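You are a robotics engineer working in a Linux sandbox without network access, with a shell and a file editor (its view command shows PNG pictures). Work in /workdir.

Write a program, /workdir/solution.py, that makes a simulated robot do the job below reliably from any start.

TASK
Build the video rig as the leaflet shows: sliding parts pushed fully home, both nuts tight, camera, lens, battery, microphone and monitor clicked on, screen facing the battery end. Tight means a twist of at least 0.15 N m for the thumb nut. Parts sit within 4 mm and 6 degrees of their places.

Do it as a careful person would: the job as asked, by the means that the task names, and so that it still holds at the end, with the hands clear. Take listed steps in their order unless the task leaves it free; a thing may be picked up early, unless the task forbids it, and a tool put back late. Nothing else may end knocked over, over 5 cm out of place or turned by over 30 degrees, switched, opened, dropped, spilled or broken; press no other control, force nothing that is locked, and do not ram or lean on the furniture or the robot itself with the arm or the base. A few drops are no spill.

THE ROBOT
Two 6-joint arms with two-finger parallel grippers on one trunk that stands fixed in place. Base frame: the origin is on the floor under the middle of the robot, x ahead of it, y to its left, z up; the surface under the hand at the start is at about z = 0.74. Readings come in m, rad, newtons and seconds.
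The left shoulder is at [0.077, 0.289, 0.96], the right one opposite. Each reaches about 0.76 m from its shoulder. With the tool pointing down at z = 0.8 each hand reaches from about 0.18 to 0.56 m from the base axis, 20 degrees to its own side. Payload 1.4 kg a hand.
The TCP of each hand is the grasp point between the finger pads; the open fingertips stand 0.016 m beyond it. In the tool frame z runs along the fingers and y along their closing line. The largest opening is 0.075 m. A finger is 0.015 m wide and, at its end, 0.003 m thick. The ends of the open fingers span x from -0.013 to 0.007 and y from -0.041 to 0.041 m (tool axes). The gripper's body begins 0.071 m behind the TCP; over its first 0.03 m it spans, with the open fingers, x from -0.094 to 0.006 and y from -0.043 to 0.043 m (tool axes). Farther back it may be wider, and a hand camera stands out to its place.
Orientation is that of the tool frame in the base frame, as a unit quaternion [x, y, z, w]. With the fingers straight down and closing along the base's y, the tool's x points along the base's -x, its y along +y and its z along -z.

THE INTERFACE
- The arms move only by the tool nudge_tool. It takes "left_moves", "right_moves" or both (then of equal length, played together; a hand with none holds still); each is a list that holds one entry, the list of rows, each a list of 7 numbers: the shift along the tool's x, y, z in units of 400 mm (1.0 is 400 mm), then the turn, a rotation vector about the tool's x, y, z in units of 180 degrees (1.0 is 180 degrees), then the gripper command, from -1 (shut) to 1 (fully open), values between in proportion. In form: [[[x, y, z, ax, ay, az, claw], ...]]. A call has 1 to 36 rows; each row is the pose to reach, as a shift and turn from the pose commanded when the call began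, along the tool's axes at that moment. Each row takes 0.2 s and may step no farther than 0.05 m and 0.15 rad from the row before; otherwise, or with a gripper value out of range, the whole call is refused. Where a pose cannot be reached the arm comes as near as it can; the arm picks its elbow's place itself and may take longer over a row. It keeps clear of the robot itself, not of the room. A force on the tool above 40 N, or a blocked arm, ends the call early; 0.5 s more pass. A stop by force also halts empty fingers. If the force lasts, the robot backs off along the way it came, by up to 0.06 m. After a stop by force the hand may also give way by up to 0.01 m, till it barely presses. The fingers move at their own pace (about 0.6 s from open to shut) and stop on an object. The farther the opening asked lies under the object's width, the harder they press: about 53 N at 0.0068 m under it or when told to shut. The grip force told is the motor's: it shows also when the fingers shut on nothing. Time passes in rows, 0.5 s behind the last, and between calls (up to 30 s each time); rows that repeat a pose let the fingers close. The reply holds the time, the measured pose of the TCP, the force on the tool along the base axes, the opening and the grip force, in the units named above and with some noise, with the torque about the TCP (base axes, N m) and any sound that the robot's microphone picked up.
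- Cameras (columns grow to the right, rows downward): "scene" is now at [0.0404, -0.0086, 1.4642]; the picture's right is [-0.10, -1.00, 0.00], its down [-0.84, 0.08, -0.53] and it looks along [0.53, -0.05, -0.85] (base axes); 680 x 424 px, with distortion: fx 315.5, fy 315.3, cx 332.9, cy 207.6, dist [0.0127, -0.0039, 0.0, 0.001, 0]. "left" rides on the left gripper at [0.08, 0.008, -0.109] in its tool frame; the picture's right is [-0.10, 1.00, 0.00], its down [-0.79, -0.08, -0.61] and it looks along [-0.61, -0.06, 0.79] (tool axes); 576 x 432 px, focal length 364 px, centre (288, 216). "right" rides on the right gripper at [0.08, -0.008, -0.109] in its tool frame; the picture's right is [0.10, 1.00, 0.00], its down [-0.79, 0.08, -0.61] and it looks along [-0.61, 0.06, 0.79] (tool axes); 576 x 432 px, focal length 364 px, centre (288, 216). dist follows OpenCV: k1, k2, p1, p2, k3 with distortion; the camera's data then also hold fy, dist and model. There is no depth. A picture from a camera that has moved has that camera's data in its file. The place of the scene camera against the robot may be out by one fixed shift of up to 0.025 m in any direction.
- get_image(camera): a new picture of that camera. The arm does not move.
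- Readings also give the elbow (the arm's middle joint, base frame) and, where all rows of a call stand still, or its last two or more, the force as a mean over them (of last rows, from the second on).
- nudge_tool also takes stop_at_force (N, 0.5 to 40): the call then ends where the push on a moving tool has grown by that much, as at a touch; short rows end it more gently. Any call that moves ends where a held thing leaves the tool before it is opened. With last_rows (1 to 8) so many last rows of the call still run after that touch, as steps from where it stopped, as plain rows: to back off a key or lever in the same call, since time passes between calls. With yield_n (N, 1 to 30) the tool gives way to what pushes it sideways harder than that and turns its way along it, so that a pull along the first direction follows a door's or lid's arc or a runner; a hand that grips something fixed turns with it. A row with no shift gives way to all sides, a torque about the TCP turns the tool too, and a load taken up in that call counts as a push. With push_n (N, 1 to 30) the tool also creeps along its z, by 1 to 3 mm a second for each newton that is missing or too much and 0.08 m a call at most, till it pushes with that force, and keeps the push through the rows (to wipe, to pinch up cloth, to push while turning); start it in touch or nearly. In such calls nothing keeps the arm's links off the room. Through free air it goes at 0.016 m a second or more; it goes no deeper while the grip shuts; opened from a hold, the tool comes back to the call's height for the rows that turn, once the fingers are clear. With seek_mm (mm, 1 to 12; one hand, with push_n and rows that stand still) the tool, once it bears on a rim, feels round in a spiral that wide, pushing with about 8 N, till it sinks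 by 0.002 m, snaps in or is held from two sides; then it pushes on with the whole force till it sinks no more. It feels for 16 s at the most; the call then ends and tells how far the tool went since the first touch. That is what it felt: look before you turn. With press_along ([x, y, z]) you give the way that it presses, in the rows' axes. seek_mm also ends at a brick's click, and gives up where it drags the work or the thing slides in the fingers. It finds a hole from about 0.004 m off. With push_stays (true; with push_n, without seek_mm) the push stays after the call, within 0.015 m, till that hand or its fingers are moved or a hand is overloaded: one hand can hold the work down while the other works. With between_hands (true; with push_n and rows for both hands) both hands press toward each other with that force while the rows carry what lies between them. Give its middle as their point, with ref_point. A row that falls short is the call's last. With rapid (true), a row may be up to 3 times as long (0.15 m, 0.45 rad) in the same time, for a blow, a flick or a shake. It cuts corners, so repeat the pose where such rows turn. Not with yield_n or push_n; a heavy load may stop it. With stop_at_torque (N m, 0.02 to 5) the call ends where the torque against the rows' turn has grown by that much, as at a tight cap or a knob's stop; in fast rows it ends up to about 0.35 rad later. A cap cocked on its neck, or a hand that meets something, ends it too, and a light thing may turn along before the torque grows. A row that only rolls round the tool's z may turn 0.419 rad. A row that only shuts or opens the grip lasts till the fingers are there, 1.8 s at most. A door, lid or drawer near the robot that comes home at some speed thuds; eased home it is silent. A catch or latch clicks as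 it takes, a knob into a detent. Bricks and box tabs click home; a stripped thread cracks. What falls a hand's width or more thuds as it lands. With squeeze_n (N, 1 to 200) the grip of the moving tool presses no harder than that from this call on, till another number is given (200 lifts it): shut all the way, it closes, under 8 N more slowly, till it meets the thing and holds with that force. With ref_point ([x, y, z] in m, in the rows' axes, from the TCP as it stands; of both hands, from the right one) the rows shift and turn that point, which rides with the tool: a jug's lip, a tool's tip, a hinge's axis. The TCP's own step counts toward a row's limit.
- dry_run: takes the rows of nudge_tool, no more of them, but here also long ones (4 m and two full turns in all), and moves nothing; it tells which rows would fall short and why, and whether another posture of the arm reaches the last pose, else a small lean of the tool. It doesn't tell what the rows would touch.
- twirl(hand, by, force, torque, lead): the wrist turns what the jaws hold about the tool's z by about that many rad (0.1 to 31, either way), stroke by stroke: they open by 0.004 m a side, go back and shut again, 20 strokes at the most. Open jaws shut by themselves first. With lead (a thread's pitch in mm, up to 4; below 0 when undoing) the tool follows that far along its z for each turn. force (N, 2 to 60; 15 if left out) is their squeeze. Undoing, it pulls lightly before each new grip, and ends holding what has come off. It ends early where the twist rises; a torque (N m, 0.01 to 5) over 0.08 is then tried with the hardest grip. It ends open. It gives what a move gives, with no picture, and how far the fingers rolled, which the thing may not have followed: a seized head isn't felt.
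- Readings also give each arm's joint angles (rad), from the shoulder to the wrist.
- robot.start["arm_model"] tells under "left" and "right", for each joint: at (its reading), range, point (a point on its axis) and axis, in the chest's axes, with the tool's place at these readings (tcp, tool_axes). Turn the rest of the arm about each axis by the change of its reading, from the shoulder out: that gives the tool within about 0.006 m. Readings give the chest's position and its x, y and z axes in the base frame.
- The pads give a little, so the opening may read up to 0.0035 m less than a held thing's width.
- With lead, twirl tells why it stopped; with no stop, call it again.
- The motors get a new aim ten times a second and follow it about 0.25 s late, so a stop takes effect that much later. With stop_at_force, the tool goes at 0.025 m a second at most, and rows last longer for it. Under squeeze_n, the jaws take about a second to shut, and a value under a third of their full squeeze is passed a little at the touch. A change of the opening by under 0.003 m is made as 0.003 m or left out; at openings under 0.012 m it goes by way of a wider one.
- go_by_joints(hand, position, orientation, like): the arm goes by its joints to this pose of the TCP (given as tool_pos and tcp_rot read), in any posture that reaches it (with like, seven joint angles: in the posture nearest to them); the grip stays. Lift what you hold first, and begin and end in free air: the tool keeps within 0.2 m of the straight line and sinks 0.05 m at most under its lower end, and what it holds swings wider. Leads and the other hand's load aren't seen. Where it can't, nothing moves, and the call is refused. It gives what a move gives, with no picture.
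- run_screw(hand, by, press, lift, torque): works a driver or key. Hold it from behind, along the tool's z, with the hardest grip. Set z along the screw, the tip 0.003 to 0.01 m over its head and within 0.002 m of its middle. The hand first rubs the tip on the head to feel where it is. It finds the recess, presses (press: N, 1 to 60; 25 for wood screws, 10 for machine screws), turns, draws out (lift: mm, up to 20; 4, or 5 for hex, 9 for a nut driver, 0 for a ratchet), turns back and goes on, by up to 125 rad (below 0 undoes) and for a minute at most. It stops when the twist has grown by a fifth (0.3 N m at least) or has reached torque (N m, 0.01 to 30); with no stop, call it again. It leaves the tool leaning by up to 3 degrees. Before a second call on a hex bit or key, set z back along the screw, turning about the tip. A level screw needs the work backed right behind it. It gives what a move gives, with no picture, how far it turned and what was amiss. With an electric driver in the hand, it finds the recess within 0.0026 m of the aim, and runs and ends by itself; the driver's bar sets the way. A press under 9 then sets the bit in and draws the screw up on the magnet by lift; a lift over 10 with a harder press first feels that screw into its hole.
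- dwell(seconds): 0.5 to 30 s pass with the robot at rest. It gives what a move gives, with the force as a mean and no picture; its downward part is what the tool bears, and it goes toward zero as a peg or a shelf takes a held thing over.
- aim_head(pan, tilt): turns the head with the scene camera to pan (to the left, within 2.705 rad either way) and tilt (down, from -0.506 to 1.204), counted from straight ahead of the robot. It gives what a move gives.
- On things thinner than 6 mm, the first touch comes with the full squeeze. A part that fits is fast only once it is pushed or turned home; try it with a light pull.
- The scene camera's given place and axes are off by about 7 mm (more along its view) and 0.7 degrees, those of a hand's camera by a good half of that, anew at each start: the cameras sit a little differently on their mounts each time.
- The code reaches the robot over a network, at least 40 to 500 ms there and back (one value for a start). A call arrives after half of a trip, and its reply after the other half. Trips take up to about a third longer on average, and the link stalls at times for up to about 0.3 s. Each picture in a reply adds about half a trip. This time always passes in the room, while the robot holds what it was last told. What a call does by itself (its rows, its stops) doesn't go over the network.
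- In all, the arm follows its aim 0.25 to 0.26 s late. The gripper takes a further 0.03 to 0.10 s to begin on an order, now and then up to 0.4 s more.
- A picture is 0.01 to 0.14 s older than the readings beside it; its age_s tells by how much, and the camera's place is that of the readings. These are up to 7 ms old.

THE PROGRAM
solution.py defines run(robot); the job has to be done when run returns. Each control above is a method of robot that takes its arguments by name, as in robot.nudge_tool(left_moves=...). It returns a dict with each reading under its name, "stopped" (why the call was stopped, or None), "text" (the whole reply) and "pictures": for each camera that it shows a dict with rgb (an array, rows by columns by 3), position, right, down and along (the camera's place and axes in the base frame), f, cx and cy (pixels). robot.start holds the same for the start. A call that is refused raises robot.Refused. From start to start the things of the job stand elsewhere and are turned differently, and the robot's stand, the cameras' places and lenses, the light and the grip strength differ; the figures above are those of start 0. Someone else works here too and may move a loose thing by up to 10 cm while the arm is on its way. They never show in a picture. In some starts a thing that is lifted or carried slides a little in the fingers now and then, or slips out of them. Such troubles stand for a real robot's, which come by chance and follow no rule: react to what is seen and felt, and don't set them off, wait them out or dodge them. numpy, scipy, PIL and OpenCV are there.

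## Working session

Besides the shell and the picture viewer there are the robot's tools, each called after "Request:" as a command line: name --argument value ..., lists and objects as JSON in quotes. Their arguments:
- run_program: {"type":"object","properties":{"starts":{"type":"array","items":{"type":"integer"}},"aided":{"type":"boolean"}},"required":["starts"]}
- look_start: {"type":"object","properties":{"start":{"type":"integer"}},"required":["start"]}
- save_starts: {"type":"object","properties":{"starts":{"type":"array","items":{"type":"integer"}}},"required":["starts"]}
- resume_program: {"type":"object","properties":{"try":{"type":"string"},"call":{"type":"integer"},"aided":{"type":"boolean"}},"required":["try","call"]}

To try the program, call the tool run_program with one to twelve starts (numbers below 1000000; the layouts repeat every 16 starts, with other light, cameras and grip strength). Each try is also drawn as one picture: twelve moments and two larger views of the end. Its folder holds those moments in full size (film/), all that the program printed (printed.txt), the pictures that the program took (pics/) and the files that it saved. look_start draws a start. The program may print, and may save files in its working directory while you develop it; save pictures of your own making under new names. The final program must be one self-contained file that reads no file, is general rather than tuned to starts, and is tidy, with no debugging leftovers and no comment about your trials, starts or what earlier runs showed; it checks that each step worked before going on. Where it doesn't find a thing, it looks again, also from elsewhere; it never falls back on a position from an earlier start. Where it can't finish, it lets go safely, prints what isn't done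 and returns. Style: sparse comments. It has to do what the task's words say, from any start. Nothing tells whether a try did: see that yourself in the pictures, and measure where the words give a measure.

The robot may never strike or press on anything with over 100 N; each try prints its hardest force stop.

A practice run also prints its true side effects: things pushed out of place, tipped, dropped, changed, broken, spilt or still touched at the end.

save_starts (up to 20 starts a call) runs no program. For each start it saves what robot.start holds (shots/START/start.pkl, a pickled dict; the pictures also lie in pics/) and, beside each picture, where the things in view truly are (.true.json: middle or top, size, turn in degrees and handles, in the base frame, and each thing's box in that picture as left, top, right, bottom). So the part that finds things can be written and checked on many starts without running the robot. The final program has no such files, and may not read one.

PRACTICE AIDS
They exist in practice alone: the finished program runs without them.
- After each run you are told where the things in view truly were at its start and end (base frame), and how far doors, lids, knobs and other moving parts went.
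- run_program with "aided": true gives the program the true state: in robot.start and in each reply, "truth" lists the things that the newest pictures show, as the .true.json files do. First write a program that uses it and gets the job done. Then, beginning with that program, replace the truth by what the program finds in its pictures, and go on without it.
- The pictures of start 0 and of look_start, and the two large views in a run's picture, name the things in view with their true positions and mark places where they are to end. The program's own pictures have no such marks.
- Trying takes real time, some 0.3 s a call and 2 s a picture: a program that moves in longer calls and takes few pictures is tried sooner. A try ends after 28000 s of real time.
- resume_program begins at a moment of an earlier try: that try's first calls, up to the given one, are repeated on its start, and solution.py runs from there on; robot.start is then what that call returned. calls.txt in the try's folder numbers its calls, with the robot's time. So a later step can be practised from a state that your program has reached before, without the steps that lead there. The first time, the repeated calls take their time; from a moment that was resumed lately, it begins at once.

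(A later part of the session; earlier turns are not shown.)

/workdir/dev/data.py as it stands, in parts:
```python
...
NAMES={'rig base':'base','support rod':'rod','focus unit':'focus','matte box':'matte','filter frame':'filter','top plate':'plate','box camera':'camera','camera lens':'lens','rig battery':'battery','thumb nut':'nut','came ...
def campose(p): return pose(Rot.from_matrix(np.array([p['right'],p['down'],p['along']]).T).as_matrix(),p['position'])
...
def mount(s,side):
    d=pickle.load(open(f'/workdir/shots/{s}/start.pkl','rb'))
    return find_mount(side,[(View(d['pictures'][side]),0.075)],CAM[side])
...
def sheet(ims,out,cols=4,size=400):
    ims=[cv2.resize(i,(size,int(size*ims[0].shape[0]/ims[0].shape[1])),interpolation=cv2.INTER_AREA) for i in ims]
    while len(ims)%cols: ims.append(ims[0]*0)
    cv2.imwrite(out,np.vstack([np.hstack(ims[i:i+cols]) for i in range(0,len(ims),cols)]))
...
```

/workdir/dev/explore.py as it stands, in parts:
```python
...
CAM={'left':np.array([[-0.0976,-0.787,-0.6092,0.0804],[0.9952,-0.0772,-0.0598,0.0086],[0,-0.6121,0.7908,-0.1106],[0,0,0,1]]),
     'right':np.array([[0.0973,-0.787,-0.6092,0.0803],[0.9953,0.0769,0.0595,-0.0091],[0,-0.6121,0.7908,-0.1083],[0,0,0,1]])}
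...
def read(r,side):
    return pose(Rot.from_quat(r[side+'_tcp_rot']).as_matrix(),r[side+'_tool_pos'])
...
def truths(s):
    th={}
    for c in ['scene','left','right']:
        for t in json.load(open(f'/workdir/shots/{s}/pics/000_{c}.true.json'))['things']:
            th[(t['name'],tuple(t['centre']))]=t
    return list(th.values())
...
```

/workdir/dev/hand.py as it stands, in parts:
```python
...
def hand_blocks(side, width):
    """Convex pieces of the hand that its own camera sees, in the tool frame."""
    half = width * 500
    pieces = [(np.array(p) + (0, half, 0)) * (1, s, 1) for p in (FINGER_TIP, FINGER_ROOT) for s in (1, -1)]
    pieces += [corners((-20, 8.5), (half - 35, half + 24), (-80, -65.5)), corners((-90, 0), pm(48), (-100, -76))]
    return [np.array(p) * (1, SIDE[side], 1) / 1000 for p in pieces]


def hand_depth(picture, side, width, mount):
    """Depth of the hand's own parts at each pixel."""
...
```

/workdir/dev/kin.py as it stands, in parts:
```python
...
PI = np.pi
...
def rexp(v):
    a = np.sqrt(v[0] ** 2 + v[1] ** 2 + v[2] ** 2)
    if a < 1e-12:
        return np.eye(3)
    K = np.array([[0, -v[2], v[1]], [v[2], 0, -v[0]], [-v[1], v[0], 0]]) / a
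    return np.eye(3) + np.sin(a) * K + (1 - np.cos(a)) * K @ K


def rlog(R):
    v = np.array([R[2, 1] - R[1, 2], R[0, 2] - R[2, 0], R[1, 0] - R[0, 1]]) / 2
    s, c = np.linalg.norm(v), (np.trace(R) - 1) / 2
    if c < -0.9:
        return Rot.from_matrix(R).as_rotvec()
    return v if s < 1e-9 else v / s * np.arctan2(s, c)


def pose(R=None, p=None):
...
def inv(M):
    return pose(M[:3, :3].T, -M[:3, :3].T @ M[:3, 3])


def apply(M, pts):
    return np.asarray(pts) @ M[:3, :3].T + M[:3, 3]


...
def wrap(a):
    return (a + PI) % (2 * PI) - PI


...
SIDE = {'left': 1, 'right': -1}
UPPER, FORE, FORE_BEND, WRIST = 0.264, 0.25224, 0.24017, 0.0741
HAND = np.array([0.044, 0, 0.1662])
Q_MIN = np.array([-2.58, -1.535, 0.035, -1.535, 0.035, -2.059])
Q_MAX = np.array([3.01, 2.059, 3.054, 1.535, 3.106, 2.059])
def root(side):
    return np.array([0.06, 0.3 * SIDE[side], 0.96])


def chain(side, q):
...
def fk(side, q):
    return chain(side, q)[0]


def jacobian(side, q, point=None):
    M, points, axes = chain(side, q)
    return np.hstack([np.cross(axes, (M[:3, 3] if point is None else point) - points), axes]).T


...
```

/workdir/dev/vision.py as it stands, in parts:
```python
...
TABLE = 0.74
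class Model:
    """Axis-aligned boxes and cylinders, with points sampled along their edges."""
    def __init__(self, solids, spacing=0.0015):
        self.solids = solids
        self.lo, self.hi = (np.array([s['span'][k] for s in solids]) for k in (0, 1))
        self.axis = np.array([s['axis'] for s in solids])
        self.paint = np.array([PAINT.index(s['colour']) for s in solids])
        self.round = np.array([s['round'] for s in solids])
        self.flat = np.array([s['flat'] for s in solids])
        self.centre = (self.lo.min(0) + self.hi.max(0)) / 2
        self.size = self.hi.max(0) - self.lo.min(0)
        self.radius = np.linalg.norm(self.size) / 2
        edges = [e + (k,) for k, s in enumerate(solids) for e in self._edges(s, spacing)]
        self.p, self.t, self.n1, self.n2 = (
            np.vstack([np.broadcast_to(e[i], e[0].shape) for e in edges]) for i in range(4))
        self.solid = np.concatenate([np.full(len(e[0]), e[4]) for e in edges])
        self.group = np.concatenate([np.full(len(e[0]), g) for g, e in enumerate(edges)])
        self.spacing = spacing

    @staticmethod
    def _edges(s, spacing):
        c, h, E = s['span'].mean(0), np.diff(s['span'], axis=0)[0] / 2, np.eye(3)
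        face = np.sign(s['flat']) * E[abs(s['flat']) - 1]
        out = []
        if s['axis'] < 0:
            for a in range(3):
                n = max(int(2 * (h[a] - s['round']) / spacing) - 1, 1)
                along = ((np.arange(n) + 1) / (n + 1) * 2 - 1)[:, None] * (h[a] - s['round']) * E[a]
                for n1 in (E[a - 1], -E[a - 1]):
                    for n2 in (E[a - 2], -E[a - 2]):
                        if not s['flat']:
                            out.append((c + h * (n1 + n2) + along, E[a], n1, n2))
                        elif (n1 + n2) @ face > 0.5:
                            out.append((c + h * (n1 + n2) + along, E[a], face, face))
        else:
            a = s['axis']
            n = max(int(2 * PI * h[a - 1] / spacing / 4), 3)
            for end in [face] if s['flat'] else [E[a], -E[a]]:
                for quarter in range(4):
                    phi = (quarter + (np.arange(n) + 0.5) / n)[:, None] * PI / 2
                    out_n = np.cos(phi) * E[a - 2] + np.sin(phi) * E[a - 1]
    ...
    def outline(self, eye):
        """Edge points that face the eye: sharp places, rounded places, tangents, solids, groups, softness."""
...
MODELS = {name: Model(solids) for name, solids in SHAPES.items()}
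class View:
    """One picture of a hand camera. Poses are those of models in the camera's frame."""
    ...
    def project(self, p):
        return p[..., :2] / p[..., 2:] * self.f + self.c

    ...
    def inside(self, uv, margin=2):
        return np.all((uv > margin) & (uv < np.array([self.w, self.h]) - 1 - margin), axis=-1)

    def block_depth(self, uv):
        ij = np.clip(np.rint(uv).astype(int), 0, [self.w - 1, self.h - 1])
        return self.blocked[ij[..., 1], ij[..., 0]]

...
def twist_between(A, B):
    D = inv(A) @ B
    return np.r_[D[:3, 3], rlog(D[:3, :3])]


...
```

View /workdir/tmp/m.png

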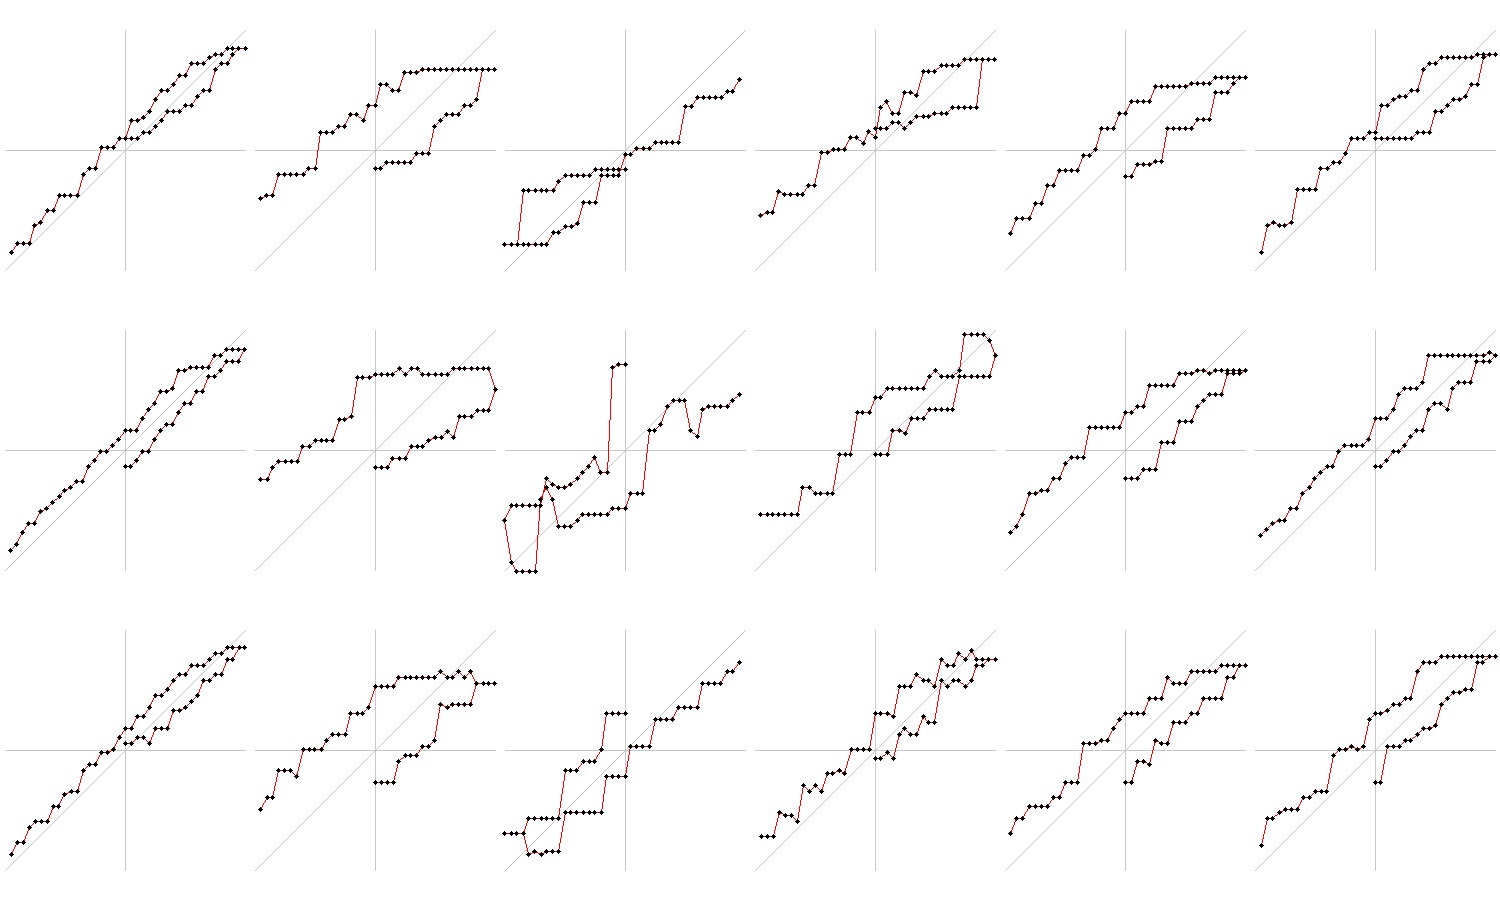

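```bash
cd /workdir && export OMP_NUM_THREADS=1 && cat > dev/handview.py <<'E'
import sys; sys.path.insert(0,'/workdir/dev')
from data import *
log,fr=pickle.load(open('runs/010_start5/log.pkl','rb'))
BODY=[box((-94,8.5),pm(48),(-101,-66),'red'),cyl(2,(-175,-101),(-44,0),70,'red'),box((-10,62),pm(18),(-140,-115),'red'),box((60,108),(-24,34),(-146,-92),'red')]
ims=[]
for l in log:
    if l['name']!='other': continue
    v=View(l['pic']); C=inv(campose(l['pic'])@inv(CAM['right'])@mount(5,'right'))@l['other']
    im=cv2.resize((255*(v.rgb[...,::-1]/255)**0.5).astype(np.uint8),None,fx=1.6,fy=1.6,interpolation=cv2.INTER_CUBIC)
    m=Model(BODY,0.004); p=m.outline(-C[:3,:3].T@C[:3,3])[0]
    for uv in v.project(apply(C,p))*1.6: cv2.circle(im,tuple(uv.astype(int)),1,(0,0,255),-1)
    for pc in hand_blocks('left',0.075)[:4]:
        cv2.polylines(im,[cv2.convexHull((v.project(apply(C,pc))*1.6).astype(np.int32))],True,(0,255,0))
    r=np.arctan2(v.up[0],-v.up[1]); im=cv2.warpAffine(im,cv2.getRotationMatrix2D((460,345),np.degrees(r),1),(920,690))
    ims.append(im)
print(len(ims)); sheet(ims,'tmp/m.png',2,800)
E
python3 dev/handview.py
```

```text
3
```

View /workdir/tmp/m.png

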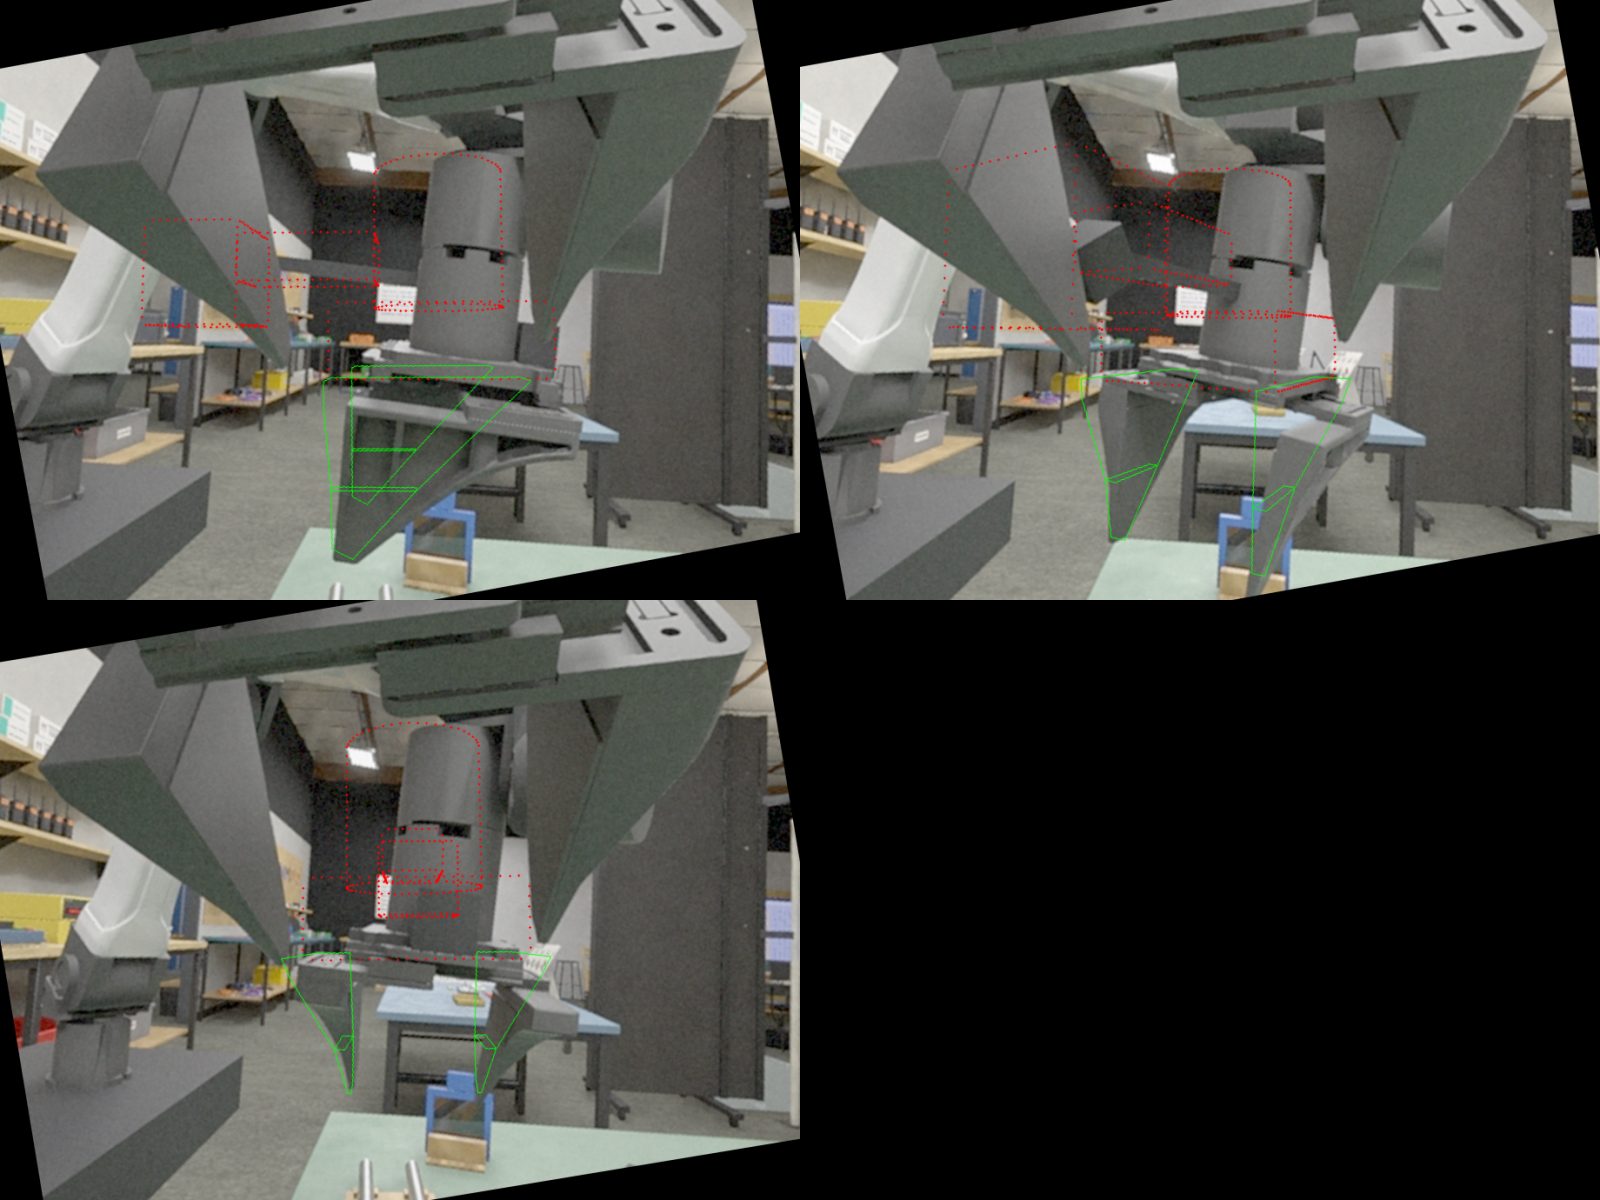

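```bash
cd /workdir && export OMP_NUM_THREADS=1 && python3 - <<'E'
s=open('dev/kin.py').read()
i=s.index('def ik(')
s=s[:i]+'''def ik_all(side, M):
    """Joint angles for a stack of tool poses; NaN where the wrist is out of reach."""
    s, R = SIDE[side], M[..., :3, :3]
    w = M[..., :3, 3] - R @ HAND - root(side)
    az = np.arctan2(w[..., 1], w[..., 0])
    c, n = np.cos(az)[..., None], np.sin(az)[..., None]
    out, across, up = c * R[..., 0, :] + n * R[..., 1, :], c * R[..., 1, :] - n * R[..., 0, :], R[..., 2, :]
    pitch = np.arctan2(out[..., 2], up[..., 2]) % (2 * PI)
    first = np.cos(pitch)[..., None] * out - np.sin(pitch)[..., None] * up
    yaw, roll = -np.arcsin(np.clip(across[..., 2], -1, 1)), np.arctan2(-first[..., 1], first[..., 0])
    r = np.hypot(w[..., 0], w[..., 1]) - 0.02 - WRIST * np.sin(pitch)
    h = w[..., 2] - WRIST * np.cos(pitch)
    c = (r * r + h * h - UPPER ** 2 - FORE ** 2) / (2 * UPPER * FORE)
    bend = np.arccos(np.where(np.abs(c) < 1, c, np.nan))
    q2 = np.arctan2(r, h) - np.arctan2(FORE * np.sin(bend), UPPER + FORE * c)
    q3 = bend + FORE_BEND
    return np.stack([-s * az, q2, q3, wrap(pitch - q2 - q3), PI / 2 - s * yaw, -s * roll], -1)


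def slack(q):
    """How far the joints are from their limits and the elbow from being straight."""
    room = np.minimum(np.minimum(q - Q_MIN, Q_MAX - q).min(-1), (q[..., 2] - FORE_BEND - 0.2) / 2)
    return np.nan_to_num(room, nan=-1.0)


def ik(side, M, margin=0.0):
    q = ik_all(side, M)
    return q if slack(q) > margin else None


def between(A, B, t):
    return pose(A[:3, :3] @ rexp(t * rlog(A[:3, :3].T @ B[:3, :3])), A[:3, 3] + t * (B[:3, 3] - A[:3, 3]))


def gap(A, B):
    return np.linalg.norm(A[:3, 3] - B[:3, 3]), np.linalg.norm(rlog(A[:3, :3].T @ B[:3, :3]))


def line(A, B, step=0.01, turn=0.06):
    d, a = gap(A, B)
    n = int(max(d / step, a / turn)) + 1
    return [between(A, B, (i + 1) / n) for i in range(n)]
'''
open('dev/kin.py','w').write(s)
s=open('dev/vision.py').read()
s=s.replace('''        self.spacing = spacing

''','''        self.spacing = spacing
        self.skin = np.vstack([self._skin(s) for s in solids if not s['flat']])

    @staticmethod
    def _skin(s):
        h = np.diff(s['span'], axis=0)[0] / 2
        u = np.stack(np.meshgrid(*[np.linspace(-1, 1, int(k / 0.006) + 3) for k in h]), -1).reshape(-1, 3)
        u = u[np.abs(u).max(1) > 0.999]
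        if s['axis'] >= 0:
            ring = np.arange(3) != s['axis']
            u[:, ring] /= np.maximum(np.linalg.norm(u[:, ring], axis=1, keepdims=True), 1)
        return s['span'].mean(0) + u * h

    def distance(self, p):
        k = self.flat == 0
        c, half, axis = p[:, None] - (self.lo + self.hi)[k] / 2, (self.hi - self.lo)[k] / 2, self.axis[k]
        d = np.abs(c) - half
        for i in np.flatnonzero(axis >= 0):
            d[:, i, axis[i] - 1] = np.hypot(c[:, i, axis[i] - 1], c[:, i, axis[i] - 2]) - half[i, axis[i] - 1]
            d[:, i, axis[i] - 2] = -1
        return (np.sqrt(np.sum(np.maximum(d, 0) ** 2, 2)) + np.minimum(d.max(2), 0)).min(1)

''')
open('dev/vision.py','w').write(s)
E
cat > dev/space.py <<'E'
import functools
from hand import *

# Sections of a finger in mm: z, back edge, thickness.
FINGER = np.array([(16, -5, 3), (0, -17, 4), (-15, -31, 6.5), (-34, -50, 14), (-48, -94, 20), (-66, -94, 24)])


@functools.cache
def hand_shape(side, opening):
    """Balls (x, y, z, radius) over the hand's surface, for an opening in mm."""
    balls = []
    for z in (16, 12, 8, 3, -3, -9, -15, -24, -34, -41, -48, -57, -66):
        back, thick = (np.interp(-z, -FINGER[:, 0], FINGER[:, k]) for k in (1, 2))
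        for x in np.linspace(back, 7.7, int((7.7 - back) / (5 if z > -20 else 14)) + 2):
            balls += [(x, s * (opening / 2 + t), z, 0) for s in (1, -1) for t in (0, thick)]
    balls += [(x, y, -80, 13) for x in np.linspace(-81, -5, 5) for y in np.linspace(-36, 36, 5)]
    balls += [(-44, 0, z, 33) for z in (-110, -135, -160, -185)] + [(x, 0, -122, 14) for x in (0, 20, 40, 60)]
    balls += [(x, 6 * SIDE[side] + y, z, 14) for x, z in ((78, -131), (96, -115), (92, -135), (82, -114))
              for y in (-12, 12)]
    return np.array(balls) / 1000


def link_balls(side, q):
    p = chain(side, q)[1]
    t = np.linspace(0, 1, 7)[:, None]
    return np.column_stack([np.vstack([p[2] + t * (p[3] - p[2]), p[3] + t[3::3] * (p[4] - p[3])]), np.full(9, 0.042)])


def placed(M, balls):
    return np.column_stack([apply(M, balls[:, :3]), balls[:, 3]])


def skin_balls(model, M):
    return np.column_stack([apply(M, model.skin), np.zeros(len(model.skin))])


def room_distance(balls):
    """To the robot's own stand and to the leaflet."""
    x, y, z, r = balls.T
    stand = np.maximum(x - 0.165, np.minimum(z - 0.91, np.maximum(np.abs(y) - 0.1, x - 0.1)))
    leaflet = np.maximum(np.maximum(0.7 + 0.2 * (z - TABLE) - x, np.abs(y - 0.04) - 0.28), z - 1.03)
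    return (np.minimum(stand, leaflet) - r).min()


def table_distance(balls):
    return (balls[:, 2] - balls[:, 3]).min() - TABLE


def body_distance(balls, bodies, enough=0.03):
    for model, M in bodies:
        p = (balls[:, :3] - M[:3, 3]) @ M[:3, :3]
        near = (np.abs(p - model.centre) - model.size / 2).max(1) - balls[:, 3] < enough
        if near.any():
            enough = min(enough, (model.distance(p[near]) - balls[near, 3]).min())
    return enough
E
cat > dev/arm.py <<'E'
from space import *

STIFFNESS = np.array([80., 80, 80, 40, 10, 10])
FRICTION = np.array([4, 12, 8, 8, 7, 7]) / 1000
SHAKE = np.array([12, 22, -20, 20, 18, 18]) / 1000
FULL = 0.075


class Trouble(Exception):
    pass


def picture_pose(picture):
    axes = np.array([picture[k] for k in ('right', 'down', 'along')]).T
    return pose(Rot.from_matrix(axes).as_matrix(), picture['position'])


def droop(q):
    """Rough gravity moments at the shoulder, elbow and wrist."""
    wrist = 1.6 * np.sin(q[..., 1] + q[..., 2] + q[..., 3])
    elbow = wrist + 4.8 * np.sin(q[..., 1] + q[..., 2] - FORE_BEND)
    return np.stack([elbow + 7.6 * np.sin(q[..., 1]), elbow, wrist], -1)


class Arm:
    """One arm. Poses and joint angles are the true ones, as far as the calibration knows them."""

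    def __init__(self, robot, side):
        self.robot, self.side = robot, side
        self.errors = np.r_[np.zeros(6), 0.003, 0, 0.008]
        self.bias, self.opening, self.load, self.blocks = np.zeros(6), FULL, None, {}
        self.note(robot.start)
        self.aim, self.goal, self.in_step = fk(side, self.read), self.tool, False
        picture = robot.start['pictures'][side]
        self.mount = inv(self.aim) @ picture_pose(picture)

    def note(self, reply):
        s, self.reply = self.side, reply
        q = np.delete(reply[s + '_joint angles'], 2)
        J = jacobian(s, q)[:3]
        self.read = q + J.T @ np.linalg.solve(J @ J.T + 0.02 * np.eye(3), reply[s + '_tool_pos'] - fk(s, q)[:3, 3])
        self.width, self.force = reply[s + '_gripper_width'], np.array(reply[s + '_wrist_force'])

    def error_at(self, q):
        e = np.broadcast_to(self.errors[:6], q.shape).copy()
        e[..., 1:4] += self.errors[6:] * droop(q)
        return e

    @property
    def q(self):
        return self.read + self.error_at(self.read)

    @property
    def tool(self):
        return fk(self.side, self.q)

    def solve(self, M):
        """True joint angles for tool poses, and how much slack they leave."""
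        q = ik_all(self.side, np.asarray(M))
        return q, np.minimum(slack(q - self.error_at(q)), slack(q) + 0.05)

    def send(self, poses, **options):
        rows = []
        for M in poses:
            twist = twist_between(self.aim, M)
            rows.append([*(twist[:3] / 0.4).tolist(), *(twist[3:] / PI).tolist(), float(2 * self.opening / FULL - 1)])
        self.note(self.robot.nudge_tool(**{self.side + '_moves': [rows]}, **options))
        self.aim = poses[-1]
        if self.reply['stopped'] or 'push_n' in options:
            self.lose_step()
        return self.reply['stopped']

    def lose_step(self):
        self.aim, self.goal, self.in_step = fk(self.side, self.read), self.tool, False

    def get_in_step(self):
        """Makes the robot's commanded pose known again. Needs free air."""
        if not self.in_step:
            self.aim = fk(self.side, np.clip(self.read, Q_MIN + 0.01, Q_MAX - 0.01))
            self.note(self.robot.go_by_joints(hand=self.side, position=self.aim[:3, 3].tolist(),
                                              orientation=Rot.from_matrix(self.aim[:3, :3]).as_quat().tolist()))
            self.in_step = True

    def yield_to(self, q, force, point):
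        """Joint offsets with which the soft arm exerts this force at this point."""
        return jacobian(self.side, q, point)[:3].T @ force / STIFFNESS

    def play(self, qs, **options):
        """Commands these joint angles, a row each, with the load's weight made up for."""
        poses = [self.aim]
        for q in qs:
            aim = q - self.error_at(q) + self.bias
            if self.load:
                weight, centre = self.load
                aim = aim + self.yield_to(q, weight * Z, apply(fk(self.side, q), centre))
            poses += line(poses[-1], fk(self.side, np.clip(aim, Q_MIN + 0.002, Q_MAX - 0.002)), 0.048, 0.145)
        poses = poses[1:]
        while poses:
            n = next((i for i, M in enumerate(poses) if i == 36 or gap(self.aim, M)[1] > 2.7), len(poses))
            if self.send(poses[:n], **options):
                if 'stop_at_force' in options:
                    return True
                raise Trouble(f'the {self.side} arm stopped: {self.reply["stopped"]}')
            poses = poses[n:]
        return False

    def path_to(self, M, step):
        q, room = self.solve([self.goal] + line(self.goal, M, step, 4 * step + 0.02))
        if room[1:].min() < -0.02:
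            raise Trouble(f'the {self.side} arm cannot reach')
        q[0] = np.where(np.isnan(q[0]), q[1], q[0])
        return q[1:] + FRICTION * np.tanh(np.diff(q, axis=0) / 0.002), q[-1]

    def shaken(self, q):
        """Rows that shake the joints' friction out around q."""
        return [q + SHAKE * (-0.72) ** i for i in range(7)] + [q]

    def slide(self, M, step=0.015, shake=False, **options):
        qs, q = self.path_to(M, step)
        self.goal = M
        return self.play([*qs, *(self.shaken(q) if shake else [])], **options)

    def settle(self, M, within=0.0015, tries=3, point=np.zeros(3)):
        """Goes straight to M and corrects until the point of the tool reads within so much of its place."""
        self.slide(M, shake=True)
        q = self.solve(M)[0]
        for _ in range(tries):
            if np.linalg.norm(apply(self.tool, point) - apply(M, point)) < within:
                break
            self.bias = np.clip(self.bias + 0.6 * (q - self.q), -0.04, 0.04)
            self.play(self.shaken(q))

    def grip(self, opening, **options):
        self.opening = float(np.clip(opening, 0, FULL))
        self.send([self.aim], **options)

    def view(self):
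        picture = self.robot.get_image(camera=self.side)['pictures'][self.side]
        key = round(self.width / 0.002)
        if key not in self.blocks:
            self.blocks[key] = hand_depth(picture, self.side, key * 0.002, self.mount)
        view = View(picture, self.blocks[key])
        view.pose = self.tool @ self.mount
        view.up, view.arm, view.read = view.pose[2, :3], self, self.read
        return view
E
python3 - <<'E'
import sys; sys.path.insert(0,'/workdir/dev')
from arm import *
import time,pickle,json
rng=np.random.default_rng(0)
for side in SIDE:
    q=rng.uniform([-1,0,0.6,-1,0.8,-2],[1,1.2,2.2,1.5,2.3,2],(500,6)); M=np.array([fk(side,x) for x in q]); e=np.abs(ik_all(side,M)-q).max(1); print(np.mean(e<1e-6))
print(len(hand_shape('left',40)),{n:len(m.skin) for n,m in MODELS.items()})
from data import *
for s in range(16):
    T=truths(s); print(s,{t['name'].split()[-1]:t['tilt'] for t in T if t['name'] in('box camera','rig battery','camera microphone','camera monitor','thumb nut','filter frame','top plate','focus unit','matte box')},[t['foot_top_z'][0] for t in T if t['name']=='rig base'],{t['name'] for t in T}-set(NAMES))
E
```

```text
1.0
1.0
397 {'base': 1042, 'rod': 236, 'focus': 514, 'matte': 754, 'filter': 248, 'plate': 364, 'camera': 558, 'lens': 500, 'battery': 190, 'nut': 88, 'mic': 336, 'monitor': 282, 'rod rest': 344, 'lens rest': 288, 'filter rest': 342}
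0 {'unit': 0, 'box': 0, 'plate': 0, 'camera': 90, 'battery': 90, 'nut': 0, 'microphone': 92, 'monitor': 97} [0.74] set()
1 {'unit': 0, 'box': 0, 'frame': 0, 'plate': 0, 'camera': 90, 'battery': 90, 'nut': 0, 'microphone': 92, 'monitor': 97} [0.74] set()
2 {'unit': 0, 'box': 0, 'frame': 0, 'plate': 0, 'camera': 90, 'battery': 90, 'nut': 0, 'microphone': 92, 'monitor': 97} [0.74] set()
3 {'unit': 0, 'box': 0, 'frame': 0, 'plate': 0, 'camera': 90, 'battery': 90, 'nut': 0, 'microphone': 92, 'monitor': 97} [0.74] set()
4 {'unit': 0, 'box': 0, 'frame': 0, 'plate': 0, 'camera': 90, 'battery': 90, 'nut': 0, 'microphone': 92, 'monitor': 97} [0.74] set()
5 {'unit': 0, 'box': 0, 'frame': 0, 'plate': 0, 'camera': 90, 'battery': 90, 'nut': 0, 'microphone': 92, 'monitor': 97} [0.74] set()
6 {'unit': 0, 'box': 0, 'frame': 0, 'plate': 0, 'camera': 90, 'battery': 90, 'nut': 0, 'microphone': 92, 'monitor': 97} [0.74] set()
7 {'unit': 0, 'box': 0, 'frame': 0, 'plate': 0, 'camera': 90, 'battery': 90, 'nut': 0, 'microphone': 92, 'monitor': 97} [0.74] set()
8 {'unit': 0, 'box': 0, 'frame': 0, 'plate': 0, 'camera': 90, 'battery': 90, 'nut': 0, 'microphone': 92, 'monitor': 97} [0.74] set()
9 {'unit': 0, 'box': 0, 'frame': 0, 'plate': 0, 'camera': 90, 'battery': 90, 'nut': 0, 'microphone': 92, 'monitor': 97} [0.74] set()
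10 {'unit': 0, 'box': 0, 'frame': 0, 'plate': 0, 'camera': 90, 'battery': 90, 'nut': 0, 'microphone': 92, 'monitor': 97} [0.74] set()
11 {'unit': 0, 'box': 0, 'frame': 0, 'plate': 0, 'camera': 0, 'battery': 90, 'nut': 0, 'microphone': 92, 'monitor': 97} [0.74] set()
12 {'unit': 0, 'box': 0, 'frame': 0, 'plate': 0, 'camera': 90, 'battery': 90, 'nut': 0, 'microphone': 92, 'monitor': 97} [0.74] set()
13 {'unit': 0, 'box': 0, 'frame': 0, 'plate': 0, 'camera': 90, 'battery': 90, 'nut': 0, 'microphone': 92, 'monitor': 97} [0.74] set()
14 {'unit': 0, 'box': 0, 'frame': 0, 'plate': 0, 'camera': 90, 'battery': 90, 'nut': 0, 'microphone': 92, 'monitor': 97} [0.74] set()
15 {'unit': 0, 'box': 0, 'frame': 0, 'plate': 0, 'camera': 90, 'battery': 90, 'nut': 0, 'microphone': 92, 'monitor': 97} [0.74] set()
```

```bash
cd /workdir && export OMP_NUM_THREADS=1 && cat > dev/pickviews.py <<'E'
import sys; sys.path.insert(0,'/workdir/dev')
from arm import *
from data import *
import itertools
np.set_printoptions(precision=2,suppress=True,linewidth=170)
d=pickle.load(open('shots/0/start.pkl','rb')); pic=d['pictures']['left']
v=View(pic,hand_depth(pic,'left',0.0,CAM['left']))
G=np.array([(x,y,0.76) for x in np.arange(0.17,0.76,0.03) for y in np.arange(-0.675,0.68,0.03)])
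mir=np.arange(len(G)).reshape(20,-1)[:,::-1].ravel()
C=[]
for r,az,z,roll,t,s in itertools.product((0.2,0.3,0.4,0.48),np.arange(-1.0,1.1,0.25),(0.98,1.04),np.arange(-1.8,1.81,0.45),(-0.1,0.1,0.3),(-0.35,0,0.35)):
    M=pose(rz(az)@ry(-t)@rx(s)@rz(roll)@DOWN,root('left')*[1,1,0]+rz(az)@[r,0,z]); q=ik('left',M,0.08)
    if q is None: continue
    b=placed(M,hand_shape('left',0))
    if room_distance(b)<0.05 or b[:,0].max()>0.58 or b[:,1].min()<-0.1: continue
    P=apply(inv(M@CAM['left']),G); uv=v.project(P); D=G-(M@CAM['left'])[:3,3]; dist=np.linalg.norm(D,axis=1)
    ok=(P[:,2]>0.1)&v.inside(uv,30)&(v.block_depth(uv)>1)&(dist<0.62)&(-D[:,2]/dist>0.55)
    C.append((q,ok,np.arctan2(D[:,1],D[:,0])))
print(len(C))
OK=np.array([c[1] for c in C],float); AZ=np.array([c[2] for c in C]); Q=np.array([c[0] for c in C])
def value(n,v): return np.sum(1-0.45**n+0.35*(1-0.5**np.maximum(n-np.abs(v),0)),-1)
sel=list(np.random.default_rng(0).integers(0,len(C),8))
for it in range(40):
    sel.pop(0); n=OK[sel].sum(0); w=(OK[sel]*np.exp(1j*AZ[sel])).sum(0)
    N=n+OK; W=w+OK*np.exp(1j*AZ); val=value(N+N[:,mir],W+np.conj(W[:,mir]))
    val+=8*np.minimum(np.abs(Q[:,None,4]-Q[sel][None,:,4]).mean(1),0.4)
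    sel.append(int(val.argmax()))
n=OK[sel].sum(0); print((n+n[mir]).reshape(20,-1)[::-2,::-2].astype(int))
for k in sorted(sel,key=lambda k:-Q[k][0]): print(tuple(Q[k].round(2).tolist()),fk('left',Q[k])[:3,3])
print(fk('left',np.array([-0.9,-0.1,1.7,1.4,PI/2,0])))
E
python3 dev/pickviews.py
```

```text
2341
[[1 2 2 2 2 1 1 2 3 2 2 3 3 2 2 2 1 0 1 2 3 2 1]
 [2 3 4 4 3 3 3 3 3 3 3 4 4 3 3 3 2 3 3 3 4 4 3]
 [3 4 4 5 3 3 3 3 3 3 4 4 5 4 3 3 3 3 3 5 4 4 4]
 [2 3 4 5 4 2 4 3 3 3 4 3 3 3 4 3 3 3 3 4 4 3 2]
 [1 3 3 4 4 3 5 4 4 4 3 1 3 4 4 4 5 5 3 4 3 3 2]
 [1 3 3 3 3 5 5 4 3 3 3 2 2 3 3 2 6 5 3 3 2 3 2]
 [2 2 2 4 4 4 5 6 4 3 3 3 3 3 4 5 5 5 4 4 2 3 2]
 [2 2 4 5 5 4 5 6 5 5 3 5 4 3 5 5 5 5 4 5 4 4 2]
 [2 3 4 4 4 4 5 4 5 4 4 5 4 4 5 5 4 4 4 4 4 3 3]
 [1 2 2 4 4 3 3 3 4 2 4 3 4 4 4 3 4 3 4 4 3 3 2]]
(0.72, 0.67, 0.83, 1.43, 1.98, -1.57) [0.48 0.07 1.04]
(0.35, -0.14, 2.03, 1.3, 1.21, 0.48) [0.21 0.16 0.98]
(0.12, -0.06, 1.78, 1.27, 2.0, -1.41) [0.35 0.37 1.04]
(0.1, 0.58, 0.89, 1.38, 1.6, -1.7) [0.54 0.3  1.04]
(-0.11, 0.37, 1.39, 1.28, 1.56, 1.69) [0.46 0.3  0.98]
(-0.35, 0.58, 0.89, 1.38, 1.54, 1.7) [0.53 0.42 1.04]
(-0.64, 0.37, 1.39, 1.28, 1.58, -1.69) [0.35 0.57 0.98]
(-0.89, 0.37, 1.39, 1.28, 1.58, -1.69) [0.28 0.64 0.98]
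[[-0.62 -0.78  0.09  0.2 ]
 [-0.78  0.62  0.11  0.48]
 [-0.14  0.   -0.99  1.03]
 [ 0.    0.    0.    1.  ]]
```

```bash
cd /workdir && cat > solution.py <<'E'
import sys; sys.path.insert(0,'/workdir/dev')
from arm import *
import pickle
SURVEY=np.array([(0.35, -0.14, 2.03, 1.3, 1.21, 0.48),(0.72, 0.67, 0.83, 1.43, 1.98, -1.57),(0.12, -0.06, 1.78, 1.27, 2.0, -1.41),(0.1, 0.58, 0.89, 1.38, 1.6, -1.7),
(-0.64, 0.37, 1.39, 1.28, 1.58, -1.69),(-0.89, 0.37, 1.39, 1.28, 1.58, -1.69),(-0.35, 0.58, 0.89, 1.38, 1.54, 1.7),(-0.11, 0.37, 1.39, 1.28, 1.56, 1.69),(-0.9,-0.1,1.7,1.4,PI/2,0)])
def run(robot):
    A={s:Arm(robot,s) for s in SIDE}; log=[]
    def go(a,q):
        n=int(np.abs(q-a.q).max()/0.12)+1
        a.play([a.q+(q-a.q)*(i+1)/n for i in range(n)])
    for a in A.values(): a.get_in_step()
    go(A['right'],SURVEY[-1])
    for a in A.values():
        for k,q in enumerate(SURVEY):
            if k==1: a.opening=0
            go(a,q)
            r=robot.get_image(camera=a.side); log.append(dict(side=a.side,pic=r['pictures'][a.side],read=a.read,width=a.width,nominal=a.mount,truth=r['truth']))
    pickle.dump((robot.start,log),open('log.pkl','wb'))
E
```

```text
(no output)
```

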